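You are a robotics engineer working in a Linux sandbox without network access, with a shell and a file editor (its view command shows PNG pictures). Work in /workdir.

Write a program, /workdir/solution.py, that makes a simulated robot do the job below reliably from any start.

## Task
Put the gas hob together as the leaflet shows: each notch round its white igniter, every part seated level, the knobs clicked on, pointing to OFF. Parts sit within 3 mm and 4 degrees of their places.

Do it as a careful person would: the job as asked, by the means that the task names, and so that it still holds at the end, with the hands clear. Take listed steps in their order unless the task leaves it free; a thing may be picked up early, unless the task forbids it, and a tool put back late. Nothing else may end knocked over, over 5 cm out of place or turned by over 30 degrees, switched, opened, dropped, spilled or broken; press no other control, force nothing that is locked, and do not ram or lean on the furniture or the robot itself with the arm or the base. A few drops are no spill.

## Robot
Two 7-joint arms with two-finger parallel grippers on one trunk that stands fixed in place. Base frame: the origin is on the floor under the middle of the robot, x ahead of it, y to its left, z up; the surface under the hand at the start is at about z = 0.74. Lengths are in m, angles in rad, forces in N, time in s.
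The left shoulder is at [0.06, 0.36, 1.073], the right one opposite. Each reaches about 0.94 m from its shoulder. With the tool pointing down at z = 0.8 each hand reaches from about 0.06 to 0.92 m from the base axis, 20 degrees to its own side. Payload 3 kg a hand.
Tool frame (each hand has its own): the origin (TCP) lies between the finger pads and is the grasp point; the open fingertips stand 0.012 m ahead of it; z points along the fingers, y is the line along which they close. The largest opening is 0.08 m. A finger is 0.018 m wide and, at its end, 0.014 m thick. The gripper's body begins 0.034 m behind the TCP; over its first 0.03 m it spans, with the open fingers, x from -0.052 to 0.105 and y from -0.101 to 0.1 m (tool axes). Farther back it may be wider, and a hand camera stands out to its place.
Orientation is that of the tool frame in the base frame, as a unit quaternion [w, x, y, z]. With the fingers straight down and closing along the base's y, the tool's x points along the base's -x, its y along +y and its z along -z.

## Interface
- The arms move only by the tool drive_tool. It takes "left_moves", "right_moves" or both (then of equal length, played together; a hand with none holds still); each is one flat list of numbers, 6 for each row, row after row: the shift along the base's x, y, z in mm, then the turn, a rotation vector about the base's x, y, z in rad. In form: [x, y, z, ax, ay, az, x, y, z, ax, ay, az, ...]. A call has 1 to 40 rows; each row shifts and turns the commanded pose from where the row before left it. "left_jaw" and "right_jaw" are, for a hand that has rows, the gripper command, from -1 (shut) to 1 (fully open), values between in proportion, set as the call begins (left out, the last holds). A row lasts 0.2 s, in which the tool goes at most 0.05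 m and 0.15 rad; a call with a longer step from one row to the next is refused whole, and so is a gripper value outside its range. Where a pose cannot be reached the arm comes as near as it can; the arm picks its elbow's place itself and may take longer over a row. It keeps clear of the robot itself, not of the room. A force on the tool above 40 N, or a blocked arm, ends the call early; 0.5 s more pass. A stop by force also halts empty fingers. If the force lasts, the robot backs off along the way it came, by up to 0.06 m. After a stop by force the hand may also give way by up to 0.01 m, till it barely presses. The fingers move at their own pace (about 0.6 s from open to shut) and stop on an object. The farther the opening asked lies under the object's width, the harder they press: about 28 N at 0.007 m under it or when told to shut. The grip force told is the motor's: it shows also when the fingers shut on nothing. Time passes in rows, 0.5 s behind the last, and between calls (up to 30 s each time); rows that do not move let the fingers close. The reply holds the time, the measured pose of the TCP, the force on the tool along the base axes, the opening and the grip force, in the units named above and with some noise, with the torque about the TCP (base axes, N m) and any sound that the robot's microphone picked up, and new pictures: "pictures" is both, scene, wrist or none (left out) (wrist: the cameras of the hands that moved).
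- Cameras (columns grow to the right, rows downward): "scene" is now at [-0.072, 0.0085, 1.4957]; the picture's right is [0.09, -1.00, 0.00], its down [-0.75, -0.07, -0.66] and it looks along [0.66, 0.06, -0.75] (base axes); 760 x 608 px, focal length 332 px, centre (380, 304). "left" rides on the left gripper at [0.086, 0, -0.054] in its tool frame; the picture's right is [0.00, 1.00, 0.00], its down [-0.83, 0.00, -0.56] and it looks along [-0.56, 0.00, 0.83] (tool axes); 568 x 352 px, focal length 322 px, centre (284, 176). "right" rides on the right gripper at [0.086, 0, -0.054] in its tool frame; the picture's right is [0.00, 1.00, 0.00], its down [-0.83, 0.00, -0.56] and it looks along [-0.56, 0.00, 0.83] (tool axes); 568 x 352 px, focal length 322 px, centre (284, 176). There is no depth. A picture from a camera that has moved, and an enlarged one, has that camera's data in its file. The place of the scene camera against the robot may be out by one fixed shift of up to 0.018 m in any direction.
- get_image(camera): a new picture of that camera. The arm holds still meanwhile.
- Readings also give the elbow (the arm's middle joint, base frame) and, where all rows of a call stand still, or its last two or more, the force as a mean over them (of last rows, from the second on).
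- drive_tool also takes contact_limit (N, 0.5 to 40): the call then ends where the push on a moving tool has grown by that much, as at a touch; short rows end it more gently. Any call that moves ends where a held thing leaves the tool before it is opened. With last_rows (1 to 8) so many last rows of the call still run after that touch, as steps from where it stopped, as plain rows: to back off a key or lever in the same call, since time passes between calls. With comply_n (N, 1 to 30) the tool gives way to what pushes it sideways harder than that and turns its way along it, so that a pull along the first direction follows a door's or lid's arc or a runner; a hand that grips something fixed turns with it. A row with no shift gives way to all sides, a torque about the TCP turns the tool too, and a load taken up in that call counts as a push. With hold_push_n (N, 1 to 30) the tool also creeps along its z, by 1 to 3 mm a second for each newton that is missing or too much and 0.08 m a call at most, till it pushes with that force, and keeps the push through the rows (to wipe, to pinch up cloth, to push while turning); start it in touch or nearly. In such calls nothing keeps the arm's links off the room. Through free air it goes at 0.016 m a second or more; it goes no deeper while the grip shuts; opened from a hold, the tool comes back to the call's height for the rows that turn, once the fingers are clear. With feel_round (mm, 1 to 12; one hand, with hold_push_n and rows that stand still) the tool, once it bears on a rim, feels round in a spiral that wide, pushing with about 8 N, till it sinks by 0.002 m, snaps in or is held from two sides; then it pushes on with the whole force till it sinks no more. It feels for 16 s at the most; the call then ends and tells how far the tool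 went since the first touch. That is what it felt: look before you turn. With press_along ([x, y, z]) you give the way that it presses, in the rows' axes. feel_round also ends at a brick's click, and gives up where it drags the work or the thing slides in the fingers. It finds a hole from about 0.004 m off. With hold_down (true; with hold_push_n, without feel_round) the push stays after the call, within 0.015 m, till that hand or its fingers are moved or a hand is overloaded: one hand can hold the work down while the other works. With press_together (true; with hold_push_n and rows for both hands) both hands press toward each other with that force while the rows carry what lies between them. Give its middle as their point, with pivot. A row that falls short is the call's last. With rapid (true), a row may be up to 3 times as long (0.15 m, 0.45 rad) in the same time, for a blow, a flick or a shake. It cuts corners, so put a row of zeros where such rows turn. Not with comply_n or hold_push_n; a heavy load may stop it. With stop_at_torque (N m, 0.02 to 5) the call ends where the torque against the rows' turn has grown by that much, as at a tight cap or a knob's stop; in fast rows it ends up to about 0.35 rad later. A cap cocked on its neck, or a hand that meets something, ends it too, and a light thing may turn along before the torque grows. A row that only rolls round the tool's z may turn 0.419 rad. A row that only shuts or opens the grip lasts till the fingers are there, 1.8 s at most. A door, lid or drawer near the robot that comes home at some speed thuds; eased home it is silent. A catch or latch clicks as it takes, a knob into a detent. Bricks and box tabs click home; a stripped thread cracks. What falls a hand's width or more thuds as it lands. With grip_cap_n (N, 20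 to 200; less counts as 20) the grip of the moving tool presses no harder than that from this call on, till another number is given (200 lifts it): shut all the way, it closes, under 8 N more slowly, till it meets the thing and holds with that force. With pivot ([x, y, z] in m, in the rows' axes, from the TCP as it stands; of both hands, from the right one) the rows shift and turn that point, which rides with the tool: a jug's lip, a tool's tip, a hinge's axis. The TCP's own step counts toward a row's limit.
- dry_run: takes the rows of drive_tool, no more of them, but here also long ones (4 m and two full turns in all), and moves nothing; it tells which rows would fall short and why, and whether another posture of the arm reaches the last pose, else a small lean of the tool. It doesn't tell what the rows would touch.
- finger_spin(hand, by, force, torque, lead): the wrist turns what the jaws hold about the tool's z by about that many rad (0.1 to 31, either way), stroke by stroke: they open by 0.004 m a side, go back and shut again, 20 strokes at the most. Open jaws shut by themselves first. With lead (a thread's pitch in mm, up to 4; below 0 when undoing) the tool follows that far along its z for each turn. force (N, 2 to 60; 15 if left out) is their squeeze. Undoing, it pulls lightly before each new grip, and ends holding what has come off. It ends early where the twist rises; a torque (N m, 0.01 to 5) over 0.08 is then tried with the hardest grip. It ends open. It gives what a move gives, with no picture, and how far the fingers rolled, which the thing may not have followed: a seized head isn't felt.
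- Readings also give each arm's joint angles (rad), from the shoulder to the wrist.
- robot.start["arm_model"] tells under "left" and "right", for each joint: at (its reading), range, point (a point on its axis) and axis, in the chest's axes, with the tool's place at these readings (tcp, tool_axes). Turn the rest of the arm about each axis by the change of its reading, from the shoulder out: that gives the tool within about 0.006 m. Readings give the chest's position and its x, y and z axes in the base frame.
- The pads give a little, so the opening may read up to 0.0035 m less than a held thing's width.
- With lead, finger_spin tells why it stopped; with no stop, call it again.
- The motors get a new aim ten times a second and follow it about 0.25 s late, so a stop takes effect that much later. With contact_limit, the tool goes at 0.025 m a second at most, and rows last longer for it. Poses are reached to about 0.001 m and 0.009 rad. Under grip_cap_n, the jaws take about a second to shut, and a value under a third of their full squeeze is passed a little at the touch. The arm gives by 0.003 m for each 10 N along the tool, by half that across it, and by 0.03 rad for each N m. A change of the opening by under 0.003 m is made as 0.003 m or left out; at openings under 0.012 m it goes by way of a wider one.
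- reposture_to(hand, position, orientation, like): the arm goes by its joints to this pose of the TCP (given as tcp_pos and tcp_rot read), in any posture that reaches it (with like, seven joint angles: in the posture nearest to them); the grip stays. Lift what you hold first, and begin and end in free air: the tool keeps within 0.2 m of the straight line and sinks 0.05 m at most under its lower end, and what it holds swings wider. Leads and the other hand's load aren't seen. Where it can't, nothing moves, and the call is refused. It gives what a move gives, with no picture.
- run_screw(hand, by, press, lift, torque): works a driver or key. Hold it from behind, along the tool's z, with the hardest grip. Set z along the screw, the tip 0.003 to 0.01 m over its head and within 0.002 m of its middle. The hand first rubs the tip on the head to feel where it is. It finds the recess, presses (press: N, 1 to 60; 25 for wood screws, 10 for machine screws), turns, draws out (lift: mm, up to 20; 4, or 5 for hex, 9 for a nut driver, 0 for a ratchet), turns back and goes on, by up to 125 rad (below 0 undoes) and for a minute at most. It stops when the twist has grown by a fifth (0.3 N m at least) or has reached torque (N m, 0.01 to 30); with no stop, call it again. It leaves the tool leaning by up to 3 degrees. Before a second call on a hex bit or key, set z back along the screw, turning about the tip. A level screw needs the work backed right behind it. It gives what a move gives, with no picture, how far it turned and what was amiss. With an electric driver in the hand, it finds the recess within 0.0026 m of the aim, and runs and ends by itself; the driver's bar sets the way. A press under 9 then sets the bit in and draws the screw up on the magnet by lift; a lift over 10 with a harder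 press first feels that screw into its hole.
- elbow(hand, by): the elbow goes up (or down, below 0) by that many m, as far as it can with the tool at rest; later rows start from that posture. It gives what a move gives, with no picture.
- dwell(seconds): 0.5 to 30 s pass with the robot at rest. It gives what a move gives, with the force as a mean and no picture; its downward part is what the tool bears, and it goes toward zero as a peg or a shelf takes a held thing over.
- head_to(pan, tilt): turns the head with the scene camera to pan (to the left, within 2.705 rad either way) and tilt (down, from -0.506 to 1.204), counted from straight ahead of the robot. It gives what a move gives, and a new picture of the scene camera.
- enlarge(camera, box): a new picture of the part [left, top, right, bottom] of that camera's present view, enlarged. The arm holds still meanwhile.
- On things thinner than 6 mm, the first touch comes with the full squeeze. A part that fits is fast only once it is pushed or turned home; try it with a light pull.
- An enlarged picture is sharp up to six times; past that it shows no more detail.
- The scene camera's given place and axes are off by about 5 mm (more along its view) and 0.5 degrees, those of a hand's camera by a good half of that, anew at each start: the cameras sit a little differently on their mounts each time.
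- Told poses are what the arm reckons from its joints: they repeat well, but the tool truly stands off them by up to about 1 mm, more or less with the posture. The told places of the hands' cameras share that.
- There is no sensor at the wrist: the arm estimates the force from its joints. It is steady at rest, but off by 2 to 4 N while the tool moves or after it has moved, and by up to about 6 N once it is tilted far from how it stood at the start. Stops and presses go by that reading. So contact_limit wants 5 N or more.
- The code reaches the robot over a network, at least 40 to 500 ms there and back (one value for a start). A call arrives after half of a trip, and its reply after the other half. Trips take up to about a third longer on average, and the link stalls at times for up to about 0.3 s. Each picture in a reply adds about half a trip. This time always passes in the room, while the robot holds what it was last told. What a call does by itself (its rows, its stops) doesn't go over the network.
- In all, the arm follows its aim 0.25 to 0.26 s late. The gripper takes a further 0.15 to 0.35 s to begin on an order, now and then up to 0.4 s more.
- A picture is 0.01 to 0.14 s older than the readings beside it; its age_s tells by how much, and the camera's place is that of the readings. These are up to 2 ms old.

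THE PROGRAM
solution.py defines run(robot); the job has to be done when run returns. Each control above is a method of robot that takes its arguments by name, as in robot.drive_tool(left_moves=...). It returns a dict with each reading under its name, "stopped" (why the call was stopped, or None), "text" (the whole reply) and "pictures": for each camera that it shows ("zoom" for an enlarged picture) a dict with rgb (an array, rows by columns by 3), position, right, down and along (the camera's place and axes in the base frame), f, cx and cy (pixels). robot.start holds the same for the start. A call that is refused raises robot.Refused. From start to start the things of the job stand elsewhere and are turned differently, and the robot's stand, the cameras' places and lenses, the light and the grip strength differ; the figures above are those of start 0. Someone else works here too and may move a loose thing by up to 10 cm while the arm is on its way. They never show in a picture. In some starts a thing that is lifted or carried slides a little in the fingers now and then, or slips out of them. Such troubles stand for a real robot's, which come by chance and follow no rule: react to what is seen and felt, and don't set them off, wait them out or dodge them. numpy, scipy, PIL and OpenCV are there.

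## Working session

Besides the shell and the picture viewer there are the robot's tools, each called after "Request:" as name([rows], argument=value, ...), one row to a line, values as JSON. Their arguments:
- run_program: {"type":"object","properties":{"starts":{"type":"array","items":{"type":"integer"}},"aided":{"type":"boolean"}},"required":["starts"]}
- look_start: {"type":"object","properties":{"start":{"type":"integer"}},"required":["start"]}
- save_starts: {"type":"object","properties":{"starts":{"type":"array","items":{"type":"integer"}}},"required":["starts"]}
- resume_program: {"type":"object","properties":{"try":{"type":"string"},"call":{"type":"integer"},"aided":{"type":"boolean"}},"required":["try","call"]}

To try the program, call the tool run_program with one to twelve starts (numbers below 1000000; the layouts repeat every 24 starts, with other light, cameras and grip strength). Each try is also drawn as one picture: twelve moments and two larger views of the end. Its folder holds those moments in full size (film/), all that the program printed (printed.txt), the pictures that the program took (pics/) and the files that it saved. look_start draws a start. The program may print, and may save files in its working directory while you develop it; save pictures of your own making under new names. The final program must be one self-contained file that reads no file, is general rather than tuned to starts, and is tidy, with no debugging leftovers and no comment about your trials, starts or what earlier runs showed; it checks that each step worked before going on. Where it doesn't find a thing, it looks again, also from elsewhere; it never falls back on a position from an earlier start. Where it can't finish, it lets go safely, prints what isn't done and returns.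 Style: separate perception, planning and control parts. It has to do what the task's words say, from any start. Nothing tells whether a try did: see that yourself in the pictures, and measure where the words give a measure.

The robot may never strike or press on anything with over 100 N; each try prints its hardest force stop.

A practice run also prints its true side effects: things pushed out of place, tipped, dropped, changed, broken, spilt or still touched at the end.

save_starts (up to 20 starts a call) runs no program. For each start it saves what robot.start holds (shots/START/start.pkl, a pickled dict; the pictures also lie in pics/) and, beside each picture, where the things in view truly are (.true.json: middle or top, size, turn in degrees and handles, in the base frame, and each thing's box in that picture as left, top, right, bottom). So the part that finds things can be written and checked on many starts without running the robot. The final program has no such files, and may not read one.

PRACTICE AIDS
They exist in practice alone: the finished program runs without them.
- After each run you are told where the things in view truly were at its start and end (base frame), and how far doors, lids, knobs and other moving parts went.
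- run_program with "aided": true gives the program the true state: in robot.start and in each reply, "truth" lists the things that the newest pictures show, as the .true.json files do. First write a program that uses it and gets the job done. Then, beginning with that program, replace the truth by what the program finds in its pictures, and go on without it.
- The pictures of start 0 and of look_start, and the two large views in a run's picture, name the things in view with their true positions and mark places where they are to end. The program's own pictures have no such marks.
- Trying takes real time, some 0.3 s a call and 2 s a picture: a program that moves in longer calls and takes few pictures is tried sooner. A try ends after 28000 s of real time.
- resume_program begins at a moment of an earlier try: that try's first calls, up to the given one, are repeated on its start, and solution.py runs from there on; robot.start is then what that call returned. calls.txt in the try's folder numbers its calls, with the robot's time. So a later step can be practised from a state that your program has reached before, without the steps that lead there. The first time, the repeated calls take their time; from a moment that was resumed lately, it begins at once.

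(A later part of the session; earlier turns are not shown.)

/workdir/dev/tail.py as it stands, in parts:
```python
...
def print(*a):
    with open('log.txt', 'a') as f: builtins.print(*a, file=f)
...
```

View /workdir/runs/039_start221/film.png

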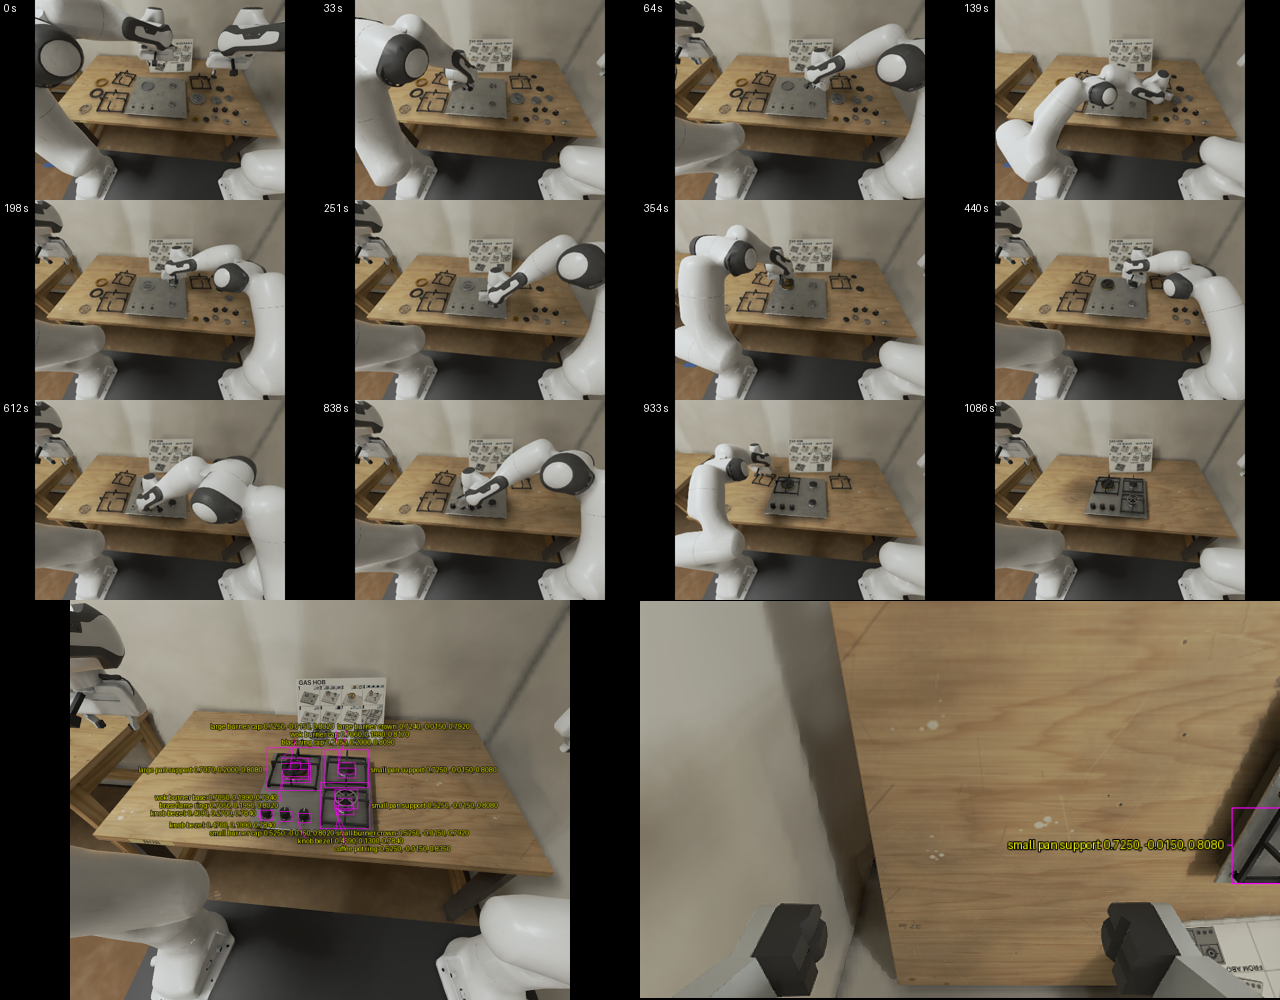

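View /tmp/knobs.png

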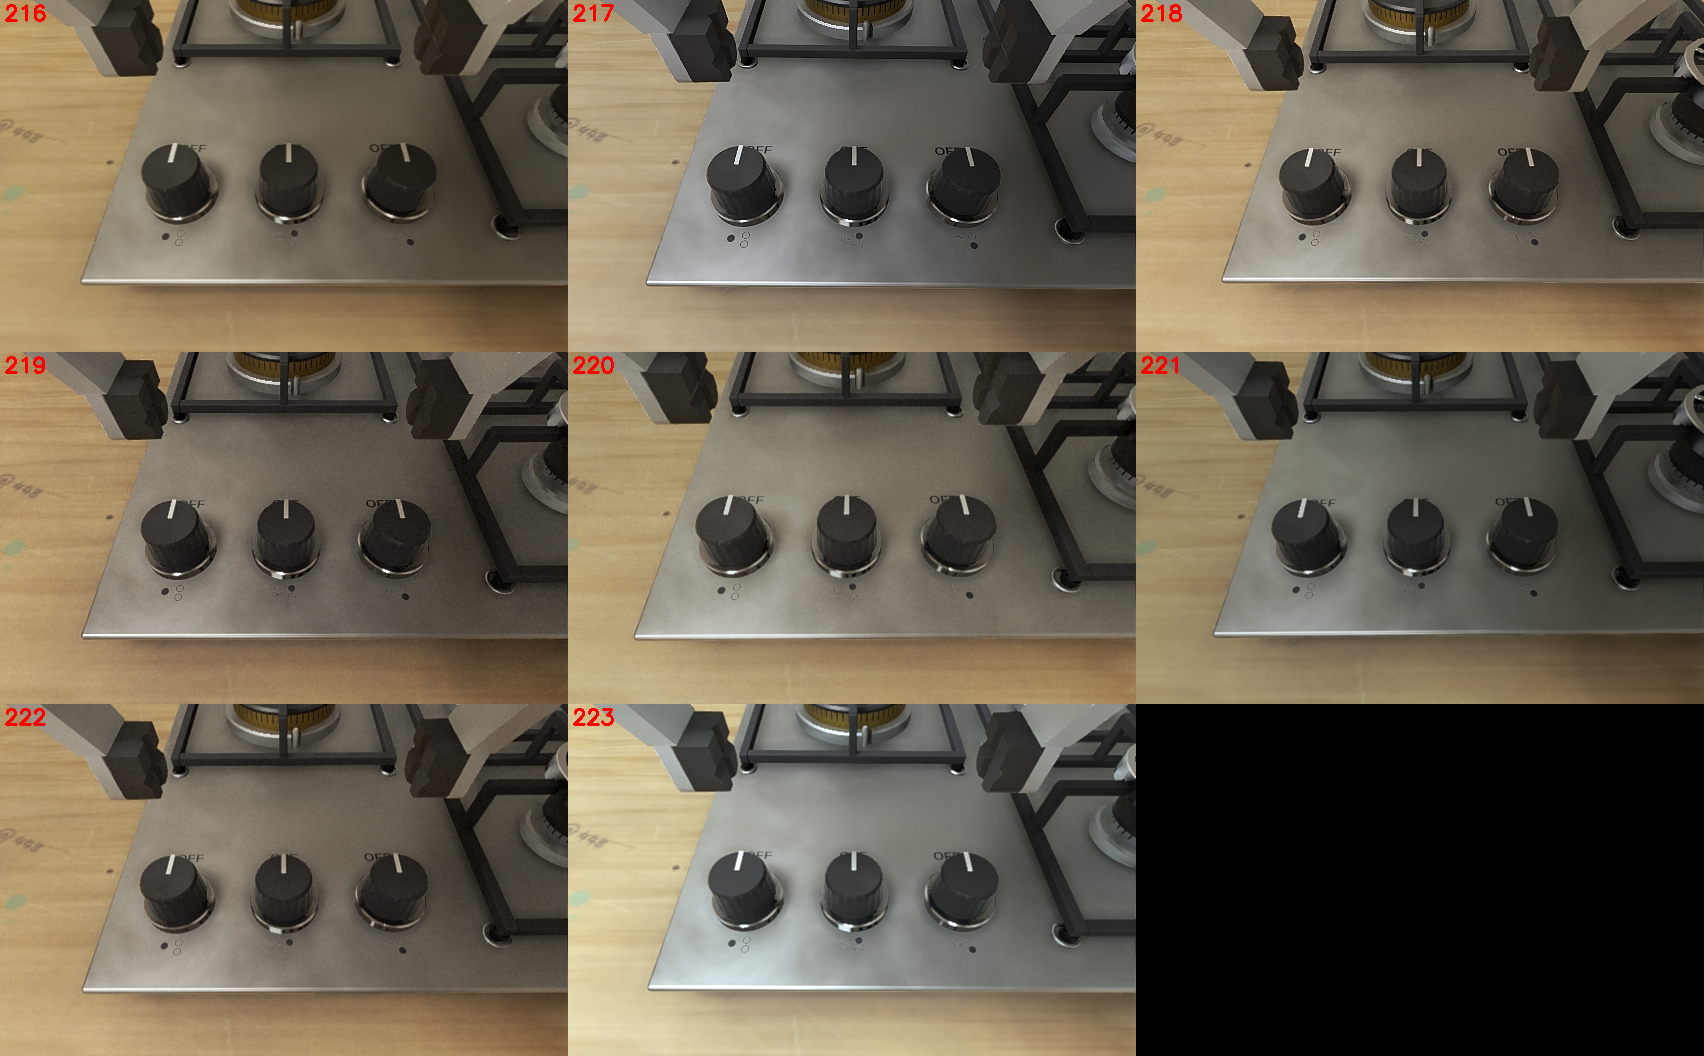

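```bash
cd /workdir && for d in runs/037_* runs/038_* runs/039_*; do echo "== $d $(md5sum < $d/solution.py | cut -c1-8)"; grep -v "^The hob is put together" $d/printed.txt | cut -c1-170; done; echo; tail -3 runs/039_start221/calls.txt | cut -c1-300; grep -n -i "click" solution.py
```

```text
== runs/037_start200 f4f9280a
== runs/037_start201 f4f9280a
Setback with the middle knob: the control knob doesn't sit right.
Setback with the pan support of the wok burner: the grip on the large pan support is wrong.
Setback with the pan support of the wok burner: the large pan support isn't where it was.
== runs/037_start202 f4f9280a
The black ring cap has been shifted; it goes on again.
Setback with the small burner cap: the right hand didn't arrive: stopped in row 6 (right hand): the held thing left the tool; the commanded pose is now the measured one.
== runs/037_start203 f4f9280a
== runs/037_start204 f4f9280a
== runs/037_start205 f4f9280a
Setback with the large burner crown: the grip on the large burner crown is wrong.
Setback with the large burner crown: the large burner crown isn't where it was.
Setback with the large burner crown: the left hand didn't arrive: stopped in row 4 (left hand): the held thing left the tool; the commanded pose is now the measured one.
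== runs/037_start206 f4f9280a
== runs/037_start207 f4f9280a
Setback with the small burner crown: the grip on the small burner crown is wrong.
Setback with the small burner crown: the small burner crown isn't where it was.
== runs/038_start208 f4f9280a
Setback with the wok burner base: the wok burner base isn't where it was.
Setback with the middle knob: the control knob doesn't sit right.
== runs/038_start209 f4f9280a
Setback with the large burner crown: the grip on the large burner crown is wrong.
Setback with the large burner crown: the large burner crown isn't where it was.
== runs/038_start210 f4f9280a
== runs/038_start211 f4f9280a
Setback with the large burner crown: the grip on the large burner crown is wrong.
Setback with the large burner crown: the large burner crown isn't where it was.
== runs/038_start212 f4f9280a
== runs/038_start213 f4f9280a
Setback with the coffee pot ring: the left hand didn't arrive: stopped in row 6 (left hand): the held thing left the tool; the commanded pose is now the measured one.
== runs/038_start214 f4f9280a
Setback with the right bezel: the fingers met something on their way to the knob bezel.
Setback with the right bezel: the knob bezel isn't where it was.
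== runs/038_start215 f4f9280a
Setback with the large burner cap: the large burner cap isn't where it was.
== runs/039_start216 f4f9280a
== runs/039_start217 f4f9280a
== runs/039_start218 f4f9280a
Setback with the large burner crown: the large burner crown isn't where it was.
== runs/039_start219 f4f9280a
Setback with the small burner cap: the right hand didn't arrive: stopped in row 4 (right hand): the held thing left the tool; the commanded pose is now the measured one.
== runs/039_start220 f4f9280a
== runs/039_start221 f4f9280a
Setback with the right knob: the control knob doesn't sit right.
Setback with the right knob: the control knob doesn't sit right.
== runs/039_start222 f4f9280a
The black ring cap has been shifted; it goes on again.
Setback with the black ring cap: the fingers met something on their way to the black ring cap.
== runs/039_start223 f4f9280a

498 1079.6 s get_image
499 1082.4 s drive_tool
500 1086.1 s drive_tool
1864:        clicks = kind is KNOB and move.place is not None
1876:            if clicks and short < 3.5 * MM and self.click():
1878:            if not clicks and short < 1.5 * MM:
1884:    def click(self):
1885:        """Presses the held knob ever harder until it is heard to click on; tells if it was."""
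```

```bash
cd /workdir && sed -n 1760,1935p solution.py
```

```text
        """Looks for a lost part round where it was last, and at what it may have struck."""
        radius, world, lost = 0.13, self.world, self.world.lost[-1]
        centre, margin = lost.pose[:2, 3], radius + lost.kind.shape.radius
        self.park()
        views = self.head.survey(centre - margin, centre + margin, world.hob[2, 3])
        close = self.look_round(shift(*centre, world.hob[2, 3]), 0.2 + lost.kind.shape.radius, 2)
        found = find_fallen(world, lost, views + close, radius)
        world.lost.remove(lost)
        if found:
            world.parts.append(found)
        self.review(lost.pose, lost.kind.shape.radius + 0.06, close)

    def search(self, kind):
        """Looks all over the table for a missing part; every second time with the hands alone."""
        world, kinds = self.world, [*KINDS, *UPTURNED.values()]
        self.searches[kind] += 1
        if self.searches[kind] % 2:
            self.park()
            find_parts(world, kinds, self.head.survey(*WORKTOP, world.table), *WORKTOP)
        for spot in lattice([-0.12, 0.14], [-0.56, -0.28, 0, 0.28, 0.56]):
            site = world.hob @ shift(*spot)
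            views = self.look_round(site, 0.28, 1) if world.missing(kind) else []
            if views:
                find_parts(world, kinds, views, site[:2, 3] - 0.3, site[:2, 3] + 0.3)

    # Taking a part

    def sight(self, arm, part):
        """Measures a part from above its grasp; tells whether it lies as the plan had it."""
        found = measure(part.kind, part.pose, [arm.look()], self.world.solids(part, near=part.pose),
                        freedom_of(4, 0.8, 0.4, 2), ASKEW)
        if found.quality < 0.35:
            self.world.lose(part)
            raise Setback(f"the {part.kind.name} isn't where it was")
        if not found.turn_seen:
            found.pose = found.pose @ turn(z=120 * DEG)
        change = abs(difference(found.pose, part.pose))
        part.pose = levelled(found.pose) if tilt_of(found.pose) < 2 * DEG else found.pose
        return change[:3].max() < 8 * MM and change[3:].max() < 8 * DEG

    def take(self, arm, move):
        """Lowers the fingers to the grasp and checks by their opening that they hold the part."""
        part, grip, grasp = move.part, move.grip, move.grasp
        above = part.pose @ shift(z=part.kind.shape.height + (8 - grip.tips) * MM) @ move.tool
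        arm.go(above)
        arm.settle(above)
        if arm.approach(grasp) and arm.pose[2, 3] > grasp[2, 3] + 1.5 * MM:
            raise Setback(f"the fingers met something on their way to the {part.kind.name}")
        arm.set_fingers(grip.squeeze)
        centred = arm.pose
        centred[:3, 3] += centred[:3, 1] * (centred[:3, 1] @ (grasp - centred)[:3, 3])
        hold = Hold(arm, part, grip, inverse(centred) @ part.pose)
        if not hold.firm:
            arm.set_fingers(grip.free)
            raise Setback(f"the grip on the {part.kind.name} is wrong")
        self.hold, part.place = hold, None

    def let_go(self):
        """Frees the held part and lifts the fingers clear of it."""
        hold, self.hold = self.hold, None
        hold.part.pose, hold.part.strayed = hold.pose, False
        hold.arm.set_fingers(hold.grip.free)
        height = hold.part.kind.shape.height + (10 - hold.grip.tips) * MM
        hold.arm.go(raised(hold.arm.pose, height), stride=10 * MM)

    # Setting it down

    def check_hold(self, view):
        """Measures how the part lies in the hand; a knob's pointer shows too obliquely there."""
        hold, kind = self.hold, self.hold.part.kind
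        found = measure(kind, hold.pose, [view], [], LEVEL, ASKEW)
        turned = difference(found.pose, hold.pose)[5]
        if not hold.firm or found.quality < 0.3 or abs(turned) > 25 * DEG:
            raise Setback(f"the {kind.name} doesn't lie in the hand as it did")
        hold.in_hand = inverse(hold.arm.pose) @ found.pose @ turn(z=-turned * (kind is KNOB))

    def target(self, move, view):
        """The move's goal, corrected by where the view shows what the part is to sit on."""
        if move.place is None:
            return move.goal
        world, base = self.world, move.place.base and self.world.part_at(move.place.base)
        screens = [(move.part.kind.shape, self.hold.pose),
                   *world.solids(move.part, base, near=move.goal)[1:]]
        goal = hob_offset(world, [view], screens) @ move.goal
        if base is not None:
            nominal = world.hob @ base.place.pose
            found = fit(base.kind.shape, nominal, [view],
                        freedom_of(1.5, 0.5, 0.2, 0.5 * base.kind.square), screens)
            if found.quality < 0.2:
                world.lose(base)
                raise Setback(f"the {base.kind.name} isn't there to carry it")
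            on_base = found.pose @ inverse(nominal) @ move.goal
            goal = shift(*capped(difference(goal, on_base)[:2], self.PLAY)) @ on_base
        return levelled(goal)

    def put(self, move):
        """Carries the held part to the move's goal and lowers it there."""
        hold, arm = self.hold, self.hold.arm
        kind, relief = hold.part.kind, Relief(self.world, hold.part)
        clear = max(0.0, -relief.clearance(move.goal, footprint(kind.shape), 0)) + 5 * MM
        hover = raised(move.goal, max(clear + 8 * MM, 30 * MM)) @ move.tool
        lifted = raised(arm.pose, 10 * MM)
        arm.go(lifted, *route(arm.reach, relief, lifted, hover, hold.points, 12 * MM),
               stride=30 * MM)
        clicks = kind is KNOB and move.place is not None
        for _ in range(3):
            view = arm.look()
            self.check_hold(view)
            seat = self.target(move, view) @ inverse(hold.in_hand)
            arm.go(raised(seat, clear), stride=15 * MM)
            arm.settle(raised(seat, clear))
            self.link.sounds = ""
            arm.approach(raised(seat, -5 * MM), slow=13 * MM)
            if not hold.firm:
                raise Setback(f"the {kind.name} left the hand")
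            short = arm.pose[2, 3] - seat[2, 3]
            if clicks and short < 3.5 * MM and self.click():
                return
            if not clicks and short < 1.5 * MM:
                arm.ease(capped(difference(seat, arm.pose)[:2], 1 * MM))
                return
            arm.go(raised(seat, hover[2, 3] - seat[2, 3]), stride=15 * MM)
        raise Setback(f"the {kind.name} catches on its way down")

    def click(self):
        """Presses the held knob ever harder until it is heard to click on; tells if it was."""
        for force in (16, 22, 28, 34):
            if "snap" not in self.link.sounds:
                self.hold.arm.press(force)
        return "snap" in self.link.sounds

    # Checking the work

    def confirm(self, arm, move):
        """Checks that a part just set down sits in its place, and centres it there if need be."""
        world, part, hover = self.world, move.part, hover_over(move.goal @ move.tool)
        arm.go(hover)
        views = [arm.look()]
        seat = Seating(world, part, move.place, views)
        if seat.seen and seat.lean < 0.75 and 0.5 < seat.offset < 1.5 and not part.kind.period:
            part.pose = levelled(seat.pose)
            self.take(arm, move)
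            arm.ease(seat.miss[:2])
            self.let_go()
            arm.go(hover)
            views = [arm.look()]
            seat = Seating(world, part, move.place, views)
        if not seat.within(0.75):
            views += self.look_round(move.goal, 0.17, 2)
            seat = Seating(world, part, move.place, views)
        if not seat.within(0.8):
            world.loosen(part, seat)
            raise Setback(f"the {part.kind.name} doesn't sit right")
        part.pose, part.place = move.goal, move.place
        self.review(move.goal, 0.02, views)

    def review(self, site, radius, views):
        """Checks that the uppermost parts placed round a site haven't been shifted since."""
        world = self.world
        for part in [part for part in world.parts
                     if part.place and world.on_top(part) and distance(part.pose, site) < radius]:
            if not (views and Seating(world, part, part.place, views).within(0.7)):
                close = self.look_round(part.pose, 0.12 + part.kind.shape.radius, 2)
                seat = close and Seating(world, part, part.place, close)
                if seat and (seat.gone or seat.seen and not seat.within(0.8)):
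                    print(f"The {part.place.name} has been shifted; it goes on again.")
                    world.loosen(part, seat)

    def inspect(self):
        """Looks over the three burners and the knobs."""
        for x, y, *_ in (*SEATS.values(), SPINDLES[1]):
            site = self.world.hob @ shift(x * MM, y * MM, 20 * MM)
            self.review(site, 0.08, self.look_round(site, 0.2, 1))
        self.inspected = True

    # Getting over setbacks
```

```bash
cd /workdir && cat > /tmp/final_check.py <<'EOF'
import glob,re,os
for d in sorted(glob.glob('runs/03[789]_start*')):
    t=open(d+'/printed.txt').read()
    print(os.path.basename(d), 'done' if 'The hob is put together' in t else 'NOT DONE', len(t.splitlines())-1)
EOF
python3 /tmp/final_check.py; head -12 runs/039_start221/calls.txt; grep -n -E "open\(|import |truth" solution.py
```

```text
037_start200 done 0
037_start201 done 3
037_start202 done 2
037_start203 done 0
037_start204 done 0
037_start205 done 3
037_start206 done 0
037_start207 done 2
038_start208 done 2
038_start209 done 2
038_start210 done 0
038_start211 done 2
038_start212 done 0
038_start213 done 1
038_start214 done 2
038_start215 done 1
039_start216 done 0
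039_start217 done 0
039_start218 done 1
039_start219 done 1
039_start220 done 0
039_start221 done 2
039_start222 done 2
039_start223 done 0
1 3.7 s drive_tool
2 6.8 s drive_tool
3 8.2 s head_to
4 8.9 s get_image
5 9.5 s enlarge
6 10.2 s enlarge
7 10.9 s enlarge
8 11.6 s enlarge
9 12.3 s enlarge
10 13.0 s enlarge
11 17.4 s get_image
12 19.0 s elbow
7:from collections import Counter
8:from contextlib import suppress
9:from dataclasses import dataclass
10:from functools import lru_cache, partial
12:import cv2
13:import numpy as np
14:from scipy import ndimage
15:from scipy.optimize import least_squares
16:from scipy.spatial.distance import cdist
17:from scipy.spatial.transform import Rotation
18:from scipy.stats import qmc
```

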